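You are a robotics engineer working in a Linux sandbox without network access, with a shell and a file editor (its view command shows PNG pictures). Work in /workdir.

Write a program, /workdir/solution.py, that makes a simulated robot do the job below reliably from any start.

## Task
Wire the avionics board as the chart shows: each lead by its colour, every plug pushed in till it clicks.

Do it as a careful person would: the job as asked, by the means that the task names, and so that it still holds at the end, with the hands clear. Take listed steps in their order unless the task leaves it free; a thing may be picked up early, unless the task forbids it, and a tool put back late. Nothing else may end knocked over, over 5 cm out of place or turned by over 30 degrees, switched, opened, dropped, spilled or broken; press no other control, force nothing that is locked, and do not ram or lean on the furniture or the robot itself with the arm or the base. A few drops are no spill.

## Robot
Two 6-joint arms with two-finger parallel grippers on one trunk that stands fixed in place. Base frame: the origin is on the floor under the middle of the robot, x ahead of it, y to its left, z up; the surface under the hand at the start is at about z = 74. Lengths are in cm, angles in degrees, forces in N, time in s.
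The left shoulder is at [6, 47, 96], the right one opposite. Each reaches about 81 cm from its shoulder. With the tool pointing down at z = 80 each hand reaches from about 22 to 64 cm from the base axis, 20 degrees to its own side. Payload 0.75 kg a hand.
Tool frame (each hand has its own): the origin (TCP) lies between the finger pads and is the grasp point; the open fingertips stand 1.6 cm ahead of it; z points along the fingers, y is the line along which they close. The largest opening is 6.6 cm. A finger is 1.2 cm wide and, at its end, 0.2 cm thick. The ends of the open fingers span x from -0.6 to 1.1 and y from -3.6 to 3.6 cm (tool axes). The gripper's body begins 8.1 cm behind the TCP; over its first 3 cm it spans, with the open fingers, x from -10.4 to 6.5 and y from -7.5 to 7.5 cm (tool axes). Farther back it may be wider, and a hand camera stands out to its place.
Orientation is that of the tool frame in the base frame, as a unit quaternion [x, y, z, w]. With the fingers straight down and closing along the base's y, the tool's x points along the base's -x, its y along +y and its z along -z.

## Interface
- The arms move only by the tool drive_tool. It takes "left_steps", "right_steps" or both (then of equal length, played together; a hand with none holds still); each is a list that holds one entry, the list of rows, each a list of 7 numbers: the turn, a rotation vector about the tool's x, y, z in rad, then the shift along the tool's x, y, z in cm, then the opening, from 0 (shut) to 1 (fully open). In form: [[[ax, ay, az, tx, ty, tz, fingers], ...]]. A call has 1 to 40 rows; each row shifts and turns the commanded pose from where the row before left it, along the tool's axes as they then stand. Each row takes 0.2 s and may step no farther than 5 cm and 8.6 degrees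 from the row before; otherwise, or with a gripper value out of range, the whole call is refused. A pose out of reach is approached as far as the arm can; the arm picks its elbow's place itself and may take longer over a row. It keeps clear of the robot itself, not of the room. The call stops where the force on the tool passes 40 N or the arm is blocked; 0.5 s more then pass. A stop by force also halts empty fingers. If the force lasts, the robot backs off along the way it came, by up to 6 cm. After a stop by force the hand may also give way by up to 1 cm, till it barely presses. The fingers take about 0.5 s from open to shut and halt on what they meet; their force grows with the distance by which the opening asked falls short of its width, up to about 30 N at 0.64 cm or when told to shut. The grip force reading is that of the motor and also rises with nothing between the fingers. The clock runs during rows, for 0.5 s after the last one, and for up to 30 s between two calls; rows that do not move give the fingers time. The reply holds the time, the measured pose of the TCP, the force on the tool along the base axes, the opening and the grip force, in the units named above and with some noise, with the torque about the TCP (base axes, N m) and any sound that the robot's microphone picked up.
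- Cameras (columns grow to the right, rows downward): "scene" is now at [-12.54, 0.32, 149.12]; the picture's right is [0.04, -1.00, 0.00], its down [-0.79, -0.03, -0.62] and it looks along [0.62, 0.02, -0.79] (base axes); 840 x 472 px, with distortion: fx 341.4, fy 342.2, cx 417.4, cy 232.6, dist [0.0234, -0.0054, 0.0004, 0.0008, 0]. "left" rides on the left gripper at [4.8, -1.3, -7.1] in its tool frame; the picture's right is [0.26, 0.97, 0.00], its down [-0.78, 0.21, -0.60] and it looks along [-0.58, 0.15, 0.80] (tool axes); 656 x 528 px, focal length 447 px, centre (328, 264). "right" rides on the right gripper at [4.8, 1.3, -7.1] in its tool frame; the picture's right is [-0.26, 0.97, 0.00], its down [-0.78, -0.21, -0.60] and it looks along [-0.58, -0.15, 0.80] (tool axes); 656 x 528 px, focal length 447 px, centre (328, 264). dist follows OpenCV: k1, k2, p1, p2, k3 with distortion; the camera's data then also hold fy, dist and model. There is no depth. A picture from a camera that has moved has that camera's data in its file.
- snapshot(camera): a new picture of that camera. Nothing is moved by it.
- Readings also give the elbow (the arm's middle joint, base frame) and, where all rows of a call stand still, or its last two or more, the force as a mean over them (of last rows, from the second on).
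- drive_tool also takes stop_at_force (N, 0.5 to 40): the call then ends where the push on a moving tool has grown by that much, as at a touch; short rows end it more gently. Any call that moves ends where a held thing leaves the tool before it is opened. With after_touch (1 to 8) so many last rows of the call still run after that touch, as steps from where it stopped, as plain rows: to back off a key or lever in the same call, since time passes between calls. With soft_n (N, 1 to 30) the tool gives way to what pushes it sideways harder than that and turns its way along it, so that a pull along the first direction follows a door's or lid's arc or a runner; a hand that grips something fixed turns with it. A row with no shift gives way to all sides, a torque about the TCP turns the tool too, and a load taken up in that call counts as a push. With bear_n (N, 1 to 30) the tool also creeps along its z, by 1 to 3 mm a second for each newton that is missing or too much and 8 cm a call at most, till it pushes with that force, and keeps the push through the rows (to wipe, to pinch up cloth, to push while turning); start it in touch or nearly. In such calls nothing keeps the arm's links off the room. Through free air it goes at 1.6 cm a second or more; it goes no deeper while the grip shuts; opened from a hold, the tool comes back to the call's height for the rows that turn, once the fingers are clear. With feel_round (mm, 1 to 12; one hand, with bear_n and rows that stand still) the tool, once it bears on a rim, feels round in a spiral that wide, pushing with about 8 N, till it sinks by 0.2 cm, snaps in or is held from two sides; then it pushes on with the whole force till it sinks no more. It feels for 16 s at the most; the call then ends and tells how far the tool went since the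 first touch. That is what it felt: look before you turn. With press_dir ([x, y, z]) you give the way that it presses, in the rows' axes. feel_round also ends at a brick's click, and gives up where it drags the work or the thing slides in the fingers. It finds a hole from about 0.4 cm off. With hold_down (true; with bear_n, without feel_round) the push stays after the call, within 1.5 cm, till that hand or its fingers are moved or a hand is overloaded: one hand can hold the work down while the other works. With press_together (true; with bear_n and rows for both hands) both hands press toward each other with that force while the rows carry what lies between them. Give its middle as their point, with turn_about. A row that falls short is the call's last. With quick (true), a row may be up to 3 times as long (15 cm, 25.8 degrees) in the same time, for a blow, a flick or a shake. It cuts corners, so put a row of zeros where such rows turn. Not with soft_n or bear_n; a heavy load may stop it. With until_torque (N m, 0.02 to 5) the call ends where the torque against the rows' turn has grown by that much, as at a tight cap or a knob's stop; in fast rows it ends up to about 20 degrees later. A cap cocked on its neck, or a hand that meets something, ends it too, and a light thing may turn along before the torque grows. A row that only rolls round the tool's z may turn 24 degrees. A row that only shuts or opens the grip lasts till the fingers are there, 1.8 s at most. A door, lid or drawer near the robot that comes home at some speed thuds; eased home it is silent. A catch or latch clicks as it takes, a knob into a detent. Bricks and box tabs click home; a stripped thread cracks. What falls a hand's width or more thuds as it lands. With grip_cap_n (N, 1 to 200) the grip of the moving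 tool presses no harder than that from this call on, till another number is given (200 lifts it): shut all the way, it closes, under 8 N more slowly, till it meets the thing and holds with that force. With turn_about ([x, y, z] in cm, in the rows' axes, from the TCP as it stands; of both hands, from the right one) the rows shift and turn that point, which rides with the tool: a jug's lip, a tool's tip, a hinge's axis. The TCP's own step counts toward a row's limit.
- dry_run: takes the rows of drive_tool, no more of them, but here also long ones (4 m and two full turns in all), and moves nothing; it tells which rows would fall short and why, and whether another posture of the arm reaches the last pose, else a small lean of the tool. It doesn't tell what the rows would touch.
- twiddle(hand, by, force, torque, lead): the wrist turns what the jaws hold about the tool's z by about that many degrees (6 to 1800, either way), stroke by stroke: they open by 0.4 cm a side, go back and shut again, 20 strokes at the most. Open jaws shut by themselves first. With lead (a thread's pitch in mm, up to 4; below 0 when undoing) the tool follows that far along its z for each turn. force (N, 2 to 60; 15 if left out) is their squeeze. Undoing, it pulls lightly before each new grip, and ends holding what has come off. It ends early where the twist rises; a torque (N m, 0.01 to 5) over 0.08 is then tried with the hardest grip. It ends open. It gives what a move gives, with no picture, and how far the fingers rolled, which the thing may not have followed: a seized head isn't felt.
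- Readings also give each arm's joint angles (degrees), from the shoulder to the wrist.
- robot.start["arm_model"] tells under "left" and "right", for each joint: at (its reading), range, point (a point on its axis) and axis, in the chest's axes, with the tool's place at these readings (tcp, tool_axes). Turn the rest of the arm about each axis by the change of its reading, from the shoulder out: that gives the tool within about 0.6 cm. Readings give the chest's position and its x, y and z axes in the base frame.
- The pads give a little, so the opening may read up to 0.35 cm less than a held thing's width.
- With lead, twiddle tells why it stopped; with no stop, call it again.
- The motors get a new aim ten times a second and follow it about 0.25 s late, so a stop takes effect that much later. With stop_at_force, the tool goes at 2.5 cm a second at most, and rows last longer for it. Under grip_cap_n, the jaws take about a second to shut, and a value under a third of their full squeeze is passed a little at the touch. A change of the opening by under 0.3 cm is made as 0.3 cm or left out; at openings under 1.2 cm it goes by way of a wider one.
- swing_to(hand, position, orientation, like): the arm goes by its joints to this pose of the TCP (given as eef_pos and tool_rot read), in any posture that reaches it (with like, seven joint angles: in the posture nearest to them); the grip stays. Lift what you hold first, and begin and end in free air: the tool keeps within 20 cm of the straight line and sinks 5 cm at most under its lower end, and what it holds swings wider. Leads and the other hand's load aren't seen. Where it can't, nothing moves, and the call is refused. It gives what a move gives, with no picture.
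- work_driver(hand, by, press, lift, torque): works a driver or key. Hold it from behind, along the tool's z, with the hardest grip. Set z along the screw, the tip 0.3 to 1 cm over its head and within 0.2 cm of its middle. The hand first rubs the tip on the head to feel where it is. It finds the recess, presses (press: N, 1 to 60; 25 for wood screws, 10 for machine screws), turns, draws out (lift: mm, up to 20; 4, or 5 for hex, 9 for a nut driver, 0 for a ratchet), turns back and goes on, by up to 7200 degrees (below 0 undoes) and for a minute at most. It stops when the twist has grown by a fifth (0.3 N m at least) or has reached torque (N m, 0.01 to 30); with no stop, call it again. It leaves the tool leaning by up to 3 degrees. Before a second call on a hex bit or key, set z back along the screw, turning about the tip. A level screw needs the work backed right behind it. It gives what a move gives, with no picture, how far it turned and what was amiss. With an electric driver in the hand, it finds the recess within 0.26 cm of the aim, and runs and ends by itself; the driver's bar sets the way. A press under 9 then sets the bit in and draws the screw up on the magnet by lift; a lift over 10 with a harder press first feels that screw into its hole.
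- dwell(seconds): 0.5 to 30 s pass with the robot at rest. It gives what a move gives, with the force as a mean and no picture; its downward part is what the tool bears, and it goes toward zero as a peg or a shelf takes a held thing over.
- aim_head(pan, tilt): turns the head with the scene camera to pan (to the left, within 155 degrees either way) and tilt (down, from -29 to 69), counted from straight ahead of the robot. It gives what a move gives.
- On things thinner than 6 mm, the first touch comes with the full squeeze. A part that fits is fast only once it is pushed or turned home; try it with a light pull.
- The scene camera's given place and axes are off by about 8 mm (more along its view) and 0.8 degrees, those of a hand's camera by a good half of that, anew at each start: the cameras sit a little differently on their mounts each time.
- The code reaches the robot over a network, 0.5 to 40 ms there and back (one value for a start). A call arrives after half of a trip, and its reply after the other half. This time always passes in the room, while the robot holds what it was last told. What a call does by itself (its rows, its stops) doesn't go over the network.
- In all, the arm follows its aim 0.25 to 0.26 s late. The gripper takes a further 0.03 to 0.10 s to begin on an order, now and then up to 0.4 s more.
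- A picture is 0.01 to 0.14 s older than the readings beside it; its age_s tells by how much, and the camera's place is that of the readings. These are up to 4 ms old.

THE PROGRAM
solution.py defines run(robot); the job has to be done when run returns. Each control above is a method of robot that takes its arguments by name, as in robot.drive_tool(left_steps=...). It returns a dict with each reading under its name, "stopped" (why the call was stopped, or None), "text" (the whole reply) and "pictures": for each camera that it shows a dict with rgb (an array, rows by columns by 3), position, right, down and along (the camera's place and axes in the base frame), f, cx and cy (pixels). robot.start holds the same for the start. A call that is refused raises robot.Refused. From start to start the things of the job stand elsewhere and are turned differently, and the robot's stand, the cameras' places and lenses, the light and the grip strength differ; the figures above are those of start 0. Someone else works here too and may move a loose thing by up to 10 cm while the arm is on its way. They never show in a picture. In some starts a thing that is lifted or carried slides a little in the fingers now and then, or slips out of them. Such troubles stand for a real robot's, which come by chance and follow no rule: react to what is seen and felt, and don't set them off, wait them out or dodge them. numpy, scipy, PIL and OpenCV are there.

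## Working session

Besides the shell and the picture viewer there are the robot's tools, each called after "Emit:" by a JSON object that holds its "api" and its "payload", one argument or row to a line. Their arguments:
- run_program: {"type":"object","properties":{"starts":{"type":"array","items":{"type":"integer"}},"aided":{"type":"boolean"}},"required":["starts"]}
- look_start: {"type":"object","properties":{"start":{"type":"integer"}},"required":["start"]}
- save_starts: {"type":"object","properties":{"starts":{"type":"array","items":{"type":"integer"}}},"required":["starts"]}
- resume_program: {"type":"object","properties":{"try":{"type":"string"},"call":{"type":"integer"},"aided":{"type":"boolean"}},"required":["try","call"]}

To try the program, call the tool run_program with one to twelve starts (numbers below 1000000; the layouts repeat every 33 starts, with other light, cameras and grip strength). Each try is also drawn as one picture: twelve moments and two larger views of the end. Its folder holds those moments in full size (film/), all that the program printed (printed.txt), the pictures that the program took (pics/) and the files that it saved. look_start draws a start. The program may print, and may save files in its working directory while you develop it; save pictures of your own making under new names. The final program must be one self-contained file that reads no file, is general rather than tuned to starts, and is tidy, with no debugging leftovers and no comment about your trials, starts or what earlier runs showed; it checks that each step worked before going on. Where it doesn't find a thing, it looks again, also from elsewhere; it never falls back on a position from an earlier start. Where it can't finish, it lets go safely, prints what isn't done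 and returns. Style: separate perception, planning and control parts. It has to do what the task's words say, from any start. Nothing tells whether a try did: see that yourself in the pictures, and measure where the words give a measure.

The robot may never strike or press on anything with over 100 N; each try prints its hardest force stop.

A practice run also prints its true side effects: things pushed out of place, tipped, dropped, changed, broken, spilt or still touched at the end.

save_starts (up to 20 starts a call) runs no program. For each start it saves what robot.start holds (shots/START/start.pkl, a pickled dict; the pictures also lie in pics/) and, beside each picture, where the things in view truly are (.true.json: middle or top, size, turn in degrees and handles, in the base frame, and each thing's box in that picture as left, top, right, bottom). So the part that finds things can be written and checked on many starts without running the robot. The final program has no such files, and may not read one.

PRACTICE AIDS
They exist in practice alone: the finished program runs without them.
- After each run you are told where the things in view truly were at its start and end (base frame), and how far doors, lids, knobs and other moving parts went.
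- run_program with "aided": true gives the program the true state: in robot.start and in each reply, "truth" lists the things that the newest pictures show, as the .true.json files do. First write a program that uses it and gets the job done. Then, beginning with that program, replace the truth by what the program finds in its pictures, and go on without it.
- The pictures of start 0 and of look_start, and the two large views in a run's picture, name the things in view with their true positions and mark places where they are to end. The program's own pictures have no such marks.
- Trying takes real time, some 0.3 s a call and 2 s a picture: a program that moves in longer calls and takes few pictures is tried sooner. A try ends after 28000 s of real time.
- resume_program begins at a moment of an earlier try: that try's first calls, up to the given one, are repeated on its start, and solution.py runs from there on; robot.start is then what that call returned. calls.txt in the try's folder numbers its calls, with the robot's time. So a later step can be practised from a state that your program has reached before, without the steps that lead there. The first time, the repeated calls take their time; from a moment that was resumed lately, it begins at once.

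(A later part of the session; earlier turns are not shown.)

View /workdir/v/m.png

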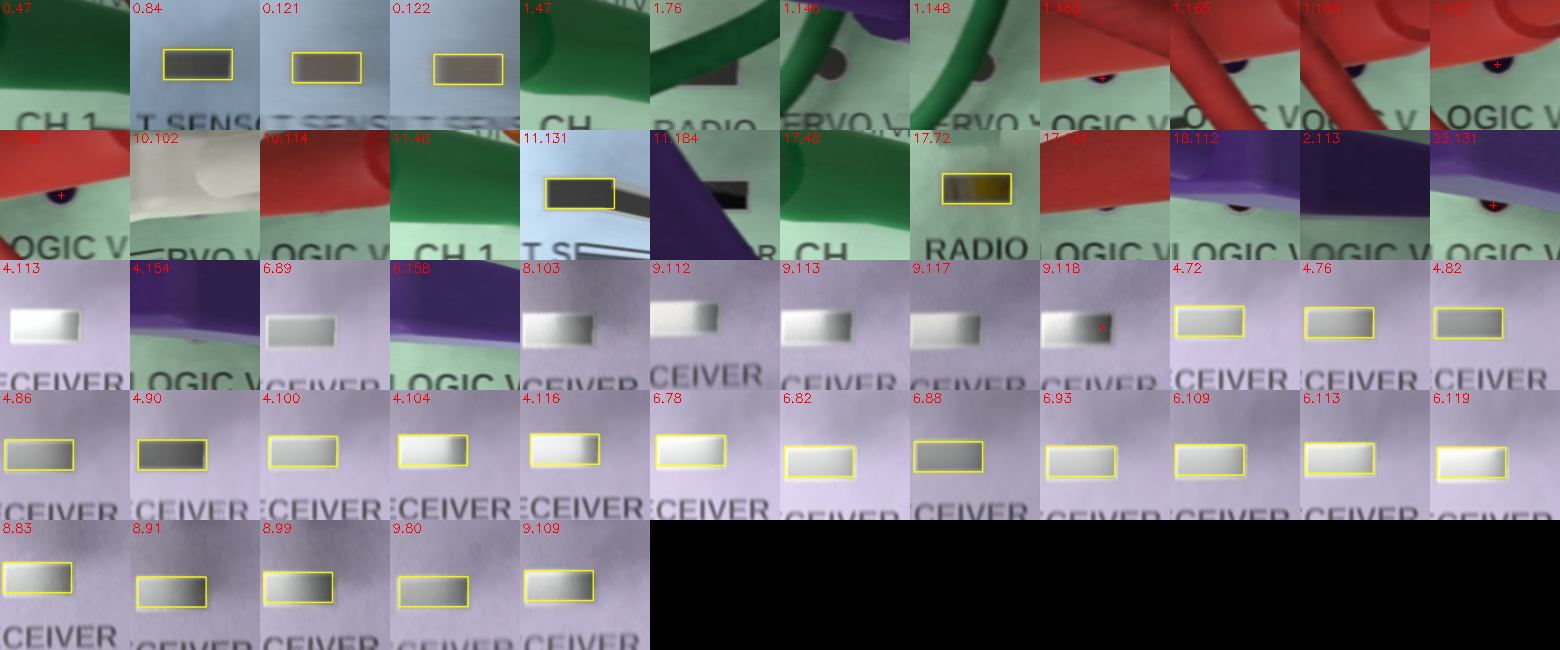

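```bash
cd /workdir && wc -l src/*.py && cat src/0_head.py src/a_geometry.py src/b_models.py src/c_picture.py
```

```text
    11 src/0_head.py
   166 src/a_geometry.py
   111 src/b_models.py
   151 src/c_picture.py
   230 src/d_plugs.py
   233 src/e_board.py
   173 src/f_planning.py
   173 src/g_control.py
   647 src/h_skills.py
   215 src/i_job.py
  2110 total
"""Wires the avionics board with two arms.

One hand lifts a lead by a plug, the other takes the end that then hangs free, and both plugs are pushed
home from above. The hand cameras calibrate the arms on the board's sockets and measure every plug.
"""
from dataclasses import dataclass, replace
from itertools import permutations, product

import cv2
import numpy as np
from scipy.spatial.transform import Rotation

# =============================================================================
# Geometry (cm, radians unless a name says degrees; poses are 4 x 4 matrices)
# =============================================================================

UP = np.array([0.0, 0.0, 1.0])


def first(option):
    return option[0]


def unit(v):
    return v / np.maximum(np.linalg.norm(v, axis=-1, keepdims=True), 1e-9)


def rotation(rotvec):
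    return cv2.Rodrigues(np.asarray(rotvec, float))[0]


def rotvec_of(R):
    return Rotation.from_matrix(R).as_rotvec()


def pose(R=None, p=(0, 0, 0)):
    T = np.eye(4)
    if R is not None:
        T[:3, :3] = R
    T[:3, 3] = p
    return T


def inverse(T):
    return pose(T[:3, :3].T, -T[:3, :3].T @ T[:3, 3])


def carry(T, points):
    """Points given in frame T, in T's parent frame."""
    return np.asarray(points, float) @ T[:3, :3].T + T[:3, 3]


def nudged(T, twist):
    """T shifted by twist[:3] and turned by twist[3:], along its own axes."""
    return T @ pose(rotation(twist[3:6]), twist[:3])


def twist_between(A, B):
    D = inverse(A) @ B
    return np.r_[D[:3, 3], rotvec_of(D[:3, :3])]


def shifted(T, offset):
    return pose(T[:3, :3], T[:3, 3] + offset)


def blend(A, B, share):
    return nudged(A, share * twist_between(A, B))


def heading(azimuth_deg):
    a = np.radians(azimuth_deg)
    return np.array([np.cos(a), np.sin(a), 0.0])


def azimuth_of(v):
    return np.degrees(np.arctan2(v[1], v[0]))


def angle_between(a, b):
    return np.degrees(np.arccos(np.clip(unit(a) @ unit(b), -1, 1)))


def frame_along(z, y_hint):
    """Axes with the given z, and y as near to the hint as may be."""
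    z = unit(np.asarray(z, float))
    x = unit(np.cross(y_hint, z))
    return np.column_stack([x, np.cross(z, x), z])


def tool_axes(azimuth_deg, tilt_deg):
    """Fingers down and closing across the azimuth, their tips swung towards it by the tilt."""
    t = np.radians(tilt_deg)
    return frame_along(heading(azimuth_deg) * np.sin(t) - UP * np.cos(t), heading(azimuth_deg + 90))


def spread(shift, turn_deg):
    """Covariance of a twist from standard deviations (one or three of each)."""
    return np.diag(np.r_[np.broadcast_to(shift, 3), np.radians(np.broadcast_to(turn_deg, 3))] ** 2)


class Chain:
    """The six moving joints of an arm."""

    def __init__(self, model, chest):
        self.moving = [i for i, (low, high) in enumerate(model["range"]) if high > low]
        self.zero = np.radians(model["at"])[self.moving]
        self.limits = np.radians(model["range"])[self.moving]
        self.points = carry(chest, np.array(model["point"])[self.moving])
        self.axes = unit(np.array(model["axis"])[self.moving] @ chest[:3, :3].T)
        axes = Rotation.from_matrix(np.transpose(model["tool_axes"])).as_matrix()
        self.tool = chest @ pose(axes, model["tcp"])
        self.shoulder = self.points[1]

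    def links(self, q):
        """Tool pose, and each joint's point and axis."""
        R, t = np.eye(3), np.zeros(3)
        points, axes = np.empty((6, 3)), np.empty((6, 3))
        for i, turn in enumerate(q - self.zero):
            points[i], axes[i] = R @ self.points[i] + t, R @ self.axes[i]
            R = R @ rotation(self.axes[i] * turn)
            t = points[i] - R @ self.points[i]
        return pose(R, t) @ self.tool, points, axes

    def forward(self, q):
        return self.links(q)[0]

    def jacobian(self, q):
        """Tool pose, and the tool's twist in base axes for each joint."""
        T, points, axes = self.links(q)
        return T, np.vstack([np.cross(axes, T[:3, 3] - points).T, axes.T])

    def posture(self, goal):
        """Joint angles for a tool pose with the elbow up and the wrist bent forward, or None beyond reach."""
        upper, fore = self.points[2] - self.shoulder, self.points[4] - self.points[2]
        wrist = carry(goal @ inverse(self.tool), self.points[4]) - self.shoulder
        a, b, c = (np.linalg.norm(v) for v in (upper, fore, wrist))
        if not 15 < c < a + b:
            return None
        ahead = unit((upper + fore) * [1, 1, 0])
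        rise = np.arcsin(wrist[2] / c)
        upper_turn = rise + np.arccos((a * a + c * c - b * b) / (2 * a * c)) - np.arctan2(upper[2], upper @ ahead)
        fore_turn = rise - np.arccos((b * b + c * c - a * a) / (2 * b * c)) - np.arctan2(fore[2], fore @ ahead)
        senses = np.sign([self.axes[0, 2], *np.cross(self.axes[1:3], ahead)[:, 2]])
        turns = senses * [np.radians(azimuth_of(wrist) - azimuth_of(ahead)), upper_turn, fore_turn - upper_turn]
        arm = np.linalg.multi_dot([rotation(axis * turn) for axis, turn in zip(self.axes, turns)])
        basis = np.column_stack([self.axes[3], self.axes[4], np.cross(self.axes[3], self.axes[4])])
        M = basis.T @ arm.T @ goal[:3, :3] @ self.tool[:3, :3].T @ rotation(self.axes[4] * self.zero[4]) @ basis
        bend = np.arccos(np.clip(M[0, 0], -1, 1)) - self.zero[4]
        q = self.zero + np.r_[turns, np.arctan2(M[1, 0], -M[2, 0]), bend, np.arctan2(M[0, 1], M[0, 2])]
        return (q + np.pi) % (2 * np.pi) - np.pi

    def between(self, start, end, shares, lift=0.0):
        """Joint angles on the way: the wrist's joints turn evenly and the tool goes straight, or in an arch."""
        a, b = self.forward(start)[:3, 3], self.forward(end)[:3, 3]
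        path, bend = [], np.zeros(6)
        for share in shares:
            q = start + share * (end - start)
            for _ in range(3):
                T, J = self.jacobian(q + bend)
                J, miss = J[:3, :3], a + share * (b - a) + lift * np.sin(np.pi * share) ** 0.7 * UP - T[:3, 3]
                bend[:3] += np.clip(np.linalg.solve(J.T @ J + 2 * np.eye(3), J.T @ miss), -0.2, 0.2)
            path.append(q + bend)
        return path

    def solve(self, goal, q):
        """Joint angles for a tool pose, near q."""
        q, weight = np.array(q), np.array([1, 1, 1, 20, 20, 20.0])
        for _ in range(20):
            T, J = self.jacobian(q)
            miss = weight * np.r_[goal[:3, 3] - T[:3, 3], rotvec_of(goal[:3, :3] @ T[:3, :3].T)]
            if np.abs(miss).max() < 2e-3:
                break
            J = J * weight[:, None]
            step = np.linalg.solve(J.T @ J + 0.05 * np.eye(6), J.T @ miss)
            q += step * min(1.0, 0.4 / np.abs(step).max())
        return q

# =============================================================================
# What the things of the job and the gripper are like
# =============================================================================

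SIDES = ("left", "right")
OTHER = {"left": "right", "right": "left"}
OUTWARD = {"left": 1, "right": -1}

# The board's frame lies in the plane of the sockets, amid the flight controller's; x points away from the robot.
SOCKETS = {
    "CH1": (2, 4.8), "CH2": (2, 1.6), "CH3": (2, -1.6), "CH4": (2, -4.8),
    "RADIO": (-2, 4.8), "SERVO V": (-2, 1.6), "LOGIC V": (-2, -1.6), "SENSOR": (-2, -4.8),
    "AILERON": (7, 15), "ELEVATOR": (7, 5), "RUDDER": (7, -5), "FLAP": (7, -15),
    "5 V": (-8.4, 2.6), "6 V": (-8.4, -2.6), "RECEIVER": (-7.6, 15), "TILT SENSOR": (-7.6, -15),
}
SOCKET_HEIGHT, PLATE_DEPTH, PLATE_HALF = 3.2, 2.1, (11.6, 20.4)
# Each module's top: middle, half size and colour.
MODULES = [
    ((-0.3, 0), (4.1, 7.2), (150, 186, 157)), ((-8.4, 0), (2.2, 5), (197, 191, 170)),
    ((-7.65, 15), (2.25, 3), (175, 164, 194)), ((-7.65, -15), (2.25, 3), (167, 190, 211)),
    *(((6.7, y), (1.8, 2.4), (197, 198, 195)) for y in (15, 5, -5, -15)),
]
USUAL_TABLE_Z = 74.0
CORD_LENGTH, CORD_WIDTH, BODY_LENGTH, RELIEF_LENGTH, PLAY = 23.0, 0.35, 2.6, 0.9, 0.075


def floor_depth(board, place):
    """How far under the sockets' plane a thing comes to lie at a place."""
    at = carry(inverse(board), place)[:2]
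    if any((abs(at - middle) < size).all() for middle, size, _ in MODULES):
        return 0
    return PLATE_DEPTH if (abs(at) < PLATE_HALF).all() else SOCKET_HEIGHT


def ring(radius, z):
    turn = np.linspace(0, 2 * np.pi, 20, endpoint=False)
    return np.column_stack([radius * np.cos(turn), radius * np.sin(turn), np.full(20, z)])


def slab(half_x, half_y, z):
    return np.array([(x, y, z) for x in (-half_x, half_x) for y in (-half_y, half_y)], float)


class Plug:
    """A kind of plug. Its frame is on the shoulder that meets the socket; z runs to the tip, y along its width."""

    def __init__(self, thickness, width, pin_thickness, pin_width, pin_length):
        self.thickness, self.width, self.pin_length = thickness, width, pin_length
        self.round = thickness == width
        r, back = width / 2, -BODY_LENGTH
        if self.round:
            body = [ring(r - 0.04, 0), ring(r, -0.05), ring(r, back + 0.25), ring(r - 0.1, back)]
            pin = [ring(pin_width / 2, 0), ring(pin_width / 2, pin_length - 0.35), ring(pin_width / 4, pin_length)]
            self.mouth = ring(pin_width / 2 + PLAY, 0)
        else:
            body = [slab(thickness / 2 - x, r - y, z) for inset, x, y in ((0, .1, .1), (.1, 0, .1), (.1, .1, 0))
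                    for z in (-inset, back + inset)]
            pin = [slab(pin_thickness / 2, pin_width / 2, z) for z in (0, pin_length - 0.3)]
            pin.append(slab(pin_thickness / 4, pin_width / 2, pin_length))
            self.mouth = slab(pin_thickness / 2 + PLAY, pin_width / 2 + PLAY, 0)
        relief = [ring(0.35, back), ring(0.25, back - RELIEF_LENGTH)]
        self.parts = [np.vstack(part) for part in (body, relief, pin)]
        self.tip = np.array([0, 0, pin_length])


JACK, BARREL, USB = Plug(1.2, 1.2, 0.35, 0.35, 1.4), Plug(1.2, 1.2, 0.55, 0.55, 1.0), Plug(1.0, 1.7, 0.45, 1.22, 0.9)
MIDDLE = np.array([0, 0, -BODY_LENGTH / 2])
CORD_END = np.array([0, 0, -BODY_LENGTH - RELIEF_LENGTH])


@dataclass(frozen=True)
class Lead:
    colour: str
    plug: Plug
    sockets: tuple


# The chart, in an order that leaves the way to each socket free: the far row first.
CHART = (
    Lead("orange", JACK, ("CH3", "ELEVATOR")), Lead("green", JACK, ("CH2", "RUDDER")),
    Lead("yellow", JACK, ("CH1", "AILERON")), Lead("blue", JACK, ("CH4", "FLAP")),
    Lead("white", USB, ("RADIO", "RECEIVER")), Lead("purple", USB, ("SENSOR", "TILT SENSOR")),
    Lead("red", BARREL, ("SERVO V", "6 V")), Lead("black", BARREL, ("LOGIC V", "5 V")),
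)
# Hue and its tolerance in degrees, and the least saturation.
HUES = {"red": (1, 11, 0.42), "orange": (24, 9, 0.55), "yellow": (50, 11, 0.5), "green": (140, 20, 0.47),
        "blue": (219, 18, 0.45), "purple": (270, 20, 0.36)}

FULL_GAP = 6.6
# Sections of a finger along the tool's z: its span in x, and in y from the gripping plane outward.
FINGER = ((1.71, (-0.23, 0.78), (0.01, 0.2)), (-2.0, (-1.56, 1.48), (0.38, 1.96)), (-5.2, (-3.0, 2.6), (0.7, 3.3)))


def finger_parts(gap, first=0):
    """The two fingers between a section and the next, as convex parts in the tool's frame."""
    return [np.array([(x, sign * (gap / 2 + y), z) for z, xs, ys in FINGER[first:first + 2] for x in xs for y in ys])
            for sign in (1, -1)]


def gripper_balls(side, gap):
    """The gripper as rows of centre (tool frame) and radius."""
    edges = ((1.55, -0.1, 0.63, 0.1, 0.17), (0.9, -0.25, 0.65, 0.3, 0.3), (0.1, -0.4, 0.65, 0.55, 0.45),
             (-0.9, -0.55, 0.65, 0.85, 0.65), (-2.1, -0.8, 0.7, 1.15, 0.85), (-3.6, -1.4, 1.3, 1.1, 1.0),
             (-5.2, -2.0, 2.0, 1.1, 1.1), (-6.7, -1.8, 1.4, 1.1, 1.1))
    fingers = [(x, sign * (gap / 2 + y), z, r) for z, *xs, y, r in edges for x in xs for sign in (1, -1)]
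    rail = [(x, y, -8.6, 1.6) for x in (-1.5, 0.3) for y in np.linspace(-6.1, 6.1, 7)]
    camera = [(5.4, -1.3 * OUTWARD[side], -8.0, 1.4), (3.2, -1.3 * OUTWARD[side], -8.8, 1.0)]
    housing = [(x, y, z, 1.7) for x, z in ((-10.1, -11.7), (-7.7, -12.6)) for y in (-0.9, 0.9)]
    wrist = [(-4.8, 0, -12.5, 2.0), (0, 0, -12, 3.2), (0, 0, -15.5, 3.2), (0, 0, -19.5, 3.4)]
    return np.array(fingers + rail + camera + housing + wrist)

# =============================================================================
# Perception: pictures and outlines
# =============================================================================

def ramp(x, low, high):
    """0 at low, 1 at high, linear between."""
    return np.clip((x - low) / (high - low), 0, 1)


class Picture:
    """A colour-balanced picture with its lens and its camera's best known pose."""

    def __init__(self, data, gains=(1, 1, 1)):
        rgb = data["rgb"].astype(np.float32) * np.float32(gains)
        self.focal = float(data["f"])
        self.centre = np.array([data["cx"], data["cy"]]) - 0.5
        if "dist" in data:
            lens = np.array([[self.focal, 0, data["cx"]], [0, data.get("fy", self.focal), data["cy"]], [0, 0, 1]])
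            ideal = np.array([[self.focal, 0, data["cx"]], [0, self.focal, data["cy"]], [0, 0, 1]])
            rgb = cv2.undistort(rgb, lens, np.array(data["dist"], float), None, ideal)
        self.rgb = cv2.GaussianBlur(rgb, (0, 0), 0.7)
        self.size = np.array(rgb.shape[1::-1])
        axes = np.column_stack([data["right"], data["down"], data["along"]])
        self.pose = pose(Rotation.from_matrix(axes).as_matrix(), data["position"])
        self.hidden = np.zeros(rgb.shape[:2], np.uint8)

    def pixels(self, seen):
        """Pixels of points in the camera's frame."""
        return self.focal * seen[..., :2] / np.maximum(seen[..., 2:], 0.5) + self.centre

    def project(self, points):
        return self.pixels(carry(inverse(self.pose), points))

    def rays(self, pixels):
        flat = (np.asarray(pixels, float) - self.centre) / self.focal
        return unit(np.concatenate([flat, np.ones_like(flat[..., :1])], -1)) @ self.pose[:3, :3].T

    def on_level(self, pixels, z):
        """Where the pixels' rays meet a level plane."""
        rays, eye = self.rays(pixels), self.pose[:3, 3]
        return eye + rays * (z - eye[2]) / np.minimum(rays[..., 2:], -1e-3)

    def shows(self, pixels, margin=3):
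        inside = ((pixels > margin) & (pixels < self.size - 1 - margin)).all(-1)
        return inside & (lookup(self.hidden, pixels) == 0)

    def slopes(self, T, points):
        """Pixels of an object's points, and their change with a twist of its pose T in the camera's frame."""
        seen = carry(T, points)
        depth = np.maximum(seen[:, 2], 0.5)
        lens = np.zeros((len(seen), 2, 3))
        lens[:, 0, 0] = lens[:, 1, 1] = 1
        lens[:, :, 2] = -seen[:, :2] / depth[:, None]
        shift = self.focal / depth[:, None, None] * lens @ T[:3, :3]
        return self.pixels(seen), np.concatenate([shift, np.cross(points[:, None], shift)], 2)


def lookup(image, pixels):
    """Nearest pixels' values."""
    at = np.rint(pixels).astype(np.int32)
    return image[np.clip(at[..., 1], 0, image.shape[0] - 1), np.clip(at[..., 0], 0, image.shape[1] - 1)]


def sample(image, grid):
    """Interpolated values on a two-dimensional grid of pixels."""
    return cv2.remap(image, grid.astype(np.float32), None, cv2.INTER_LINEAR, borderMode=cv2.BORDER_REPLICATE)


def outline(picture, parts, T, count=110):
    """Points on the common outline of convex parts: place on the object, outward normal in the picture, part."""
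    rings = []
    for corners in parts:
        pixels = picture.pixels(carry(T, corners))
        order = cv2.convexHull(pixels.astype(np.float32), returnPoints=False).ravel()
        sides = np.roll(pixels[order], -1, 0) - pixels[order]
        normals = unit(sides[:, ::-1] * [1, -1])
        rings.append((corners[order], pixels[order], normals, np.linalg.norm(sides, axis=1)))
    step = max(2.0, sum(ring[3].sum() for ring in rings) / count)
    found = []
    for i, (corners, pixels, normals, lengths) in enumerate(rings):
        ends = np.cumsum(lengths)
        along = np.arange(step / 2, ends[-1], step)
        side = np.searchsorted(ends, along)
        share = 1 - (ends[side] - along) / lengths[side]
        points = corners[side] + share[:, None] * (np.roll(corners, -1, 0) - corners)[side]
        at = picture.pixels(carry(T, points))
        free = np.ones(len(at), bool)
        for j, (_, other, other_normals, _) in enumerate(rings):
            if j != i:
                free &= np.einsum("pkd,kd->pk", at[:, None] - other, other_normals).max(1) > 1.5
        found.append((points[free], normals[side][free], np.full(free.sum(), i)))
    return [np.concatenate(column) for column in zip(*found)]


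def find_edges(picture, pixels, normals, reach, belongs, depth):
    """Offset of the likeliest colour step along each normal, and how clear it is (0 to 1).

    belongs(inner, outer) rates the colours on the two sides of each step, up to depth pixels from it.
    """
    offsets, margin = np.arange(-reach, reach + 0.01, 0.5), 2 * depth
    grid = pixels[:, None] + np.arange(-reach - depth, reach + depth + 0.01, 0.5)[None, :, None] * normals[:, None]
    aside = 1.2 * (normals[:, ::-1] * [1, -1])[:, None]
    colours = sum(sample(picture.rgb, grid + k * aside) for k in (-1, 0, 1)) / 3

    def beside(distance):
        return [colours[:, margin + k:margin + k + len(offsets)] for k in (-int(2 * distance), int(2 * distance))]

    inner, outer = beside(2)
    across = outer - inner
    contrast = np.linalg.norm(across, axis=2)
    slope = np.einsum("psc,psc->ps", np.subtract(*beside(0.5)), -across) / (contrast + 1e-3)
    rating = np.maximum(belongs(inner, outer), 0.9 * belongs(*beside(depth)))
    peak = np.zeros_like(slope, bool)
    peak[:, 1:-1] = (slope[:, 1:-1] >= slope[:, :-2]) & (slope[:, 1:-1] > slope[:, 2:])
    score = peak * np.sqrt(np.maximum(slope, 0)) * rating * np.exp(-0.7 * (offsets / reach) ** 2)
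    rows, best = np.arange(len(pixels)), np.clip(score.argmax(1), 1, len(offsets) - 2)
    before, at, after = (slope[rows, best + k] for k in (-1, 0, 1))
    fine = np.clip(0.25 * (after - before) / np.maximum(2 * at - before - after, 1e-3), -0.3, 0.3)
    clear = (score[rows, best] > 0) * ramp(contrast[rows, best], 7, 25) * ramp(rating[rows, best], 0.1, 0.5)
    return offsets[best] + fine, clear


def fit_outline(picture, parts, prior, covariance, belongs, reaches, start, usable=None, depth=2):
    """Pose in the camera's frame that lays an object's outline on the picture's edges.

    Gives the pose, its covariance, and the share of each part's visible outline that lies on an edge.
    """
    T, bias = start, 0.0
    pull = np.zeros((7, 7))
    pull[:6, :6], pull[6, 6] = np.linalg.inv(covariance), 1 / 0.4 ** 2
    for reach in reaches:
        points, normals, part = outline(picture, parts, T)
        pixels = picture.pixels(carry(T, points))
        keep = picture.shows(pixels) & (True if usable is None else usable(points))
        if keep.sum() < 8:
            return T, covariance, np.zeros(len(parts))
        points, normals, part, pixels = points[keep], normals[keep], part[keep], pixels[keep]
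        offsets, clear = find_edges(picture, pixels, normals, reach, lambda a, b: belongs(a, b, part[:, None]), depth)
        edges = np.sum(pixels * normals, 1) + offsets
        for tolerance in np.maximum(reach * np.array([0.7, 0.4, 0.25, 0.2]), 0.7):
            pixels, slopes = picture.slopes(T, points)
            misses = edges - np.sum(pixels * normals, 1) - bias
            J = np.c_[np.einsum("pd,pdk->pk", normals, slopes), np.ones(len(misses))]
            weights = clear / (1 + (misses / tolerance) ** 2) ** 2 / (1.5 * tolerance) ** 2
            information = J.T * weights @ J + pull
            step = np.linalg.solve(information, J.T @ (weights * misses) + pull @ np.r_[twist_between(T, prior), -bias])
            T, bias = nudged(T, step), bias + step[6]
    agrees = clear * (np.abs(misses) < 1.5)
    support = np.array([agrees[part == i].sum() / max(3, np.sum(part == i)) for i in range(len(parts))])
    return T, np.linalg.inv(information)[:6, :6], support
```

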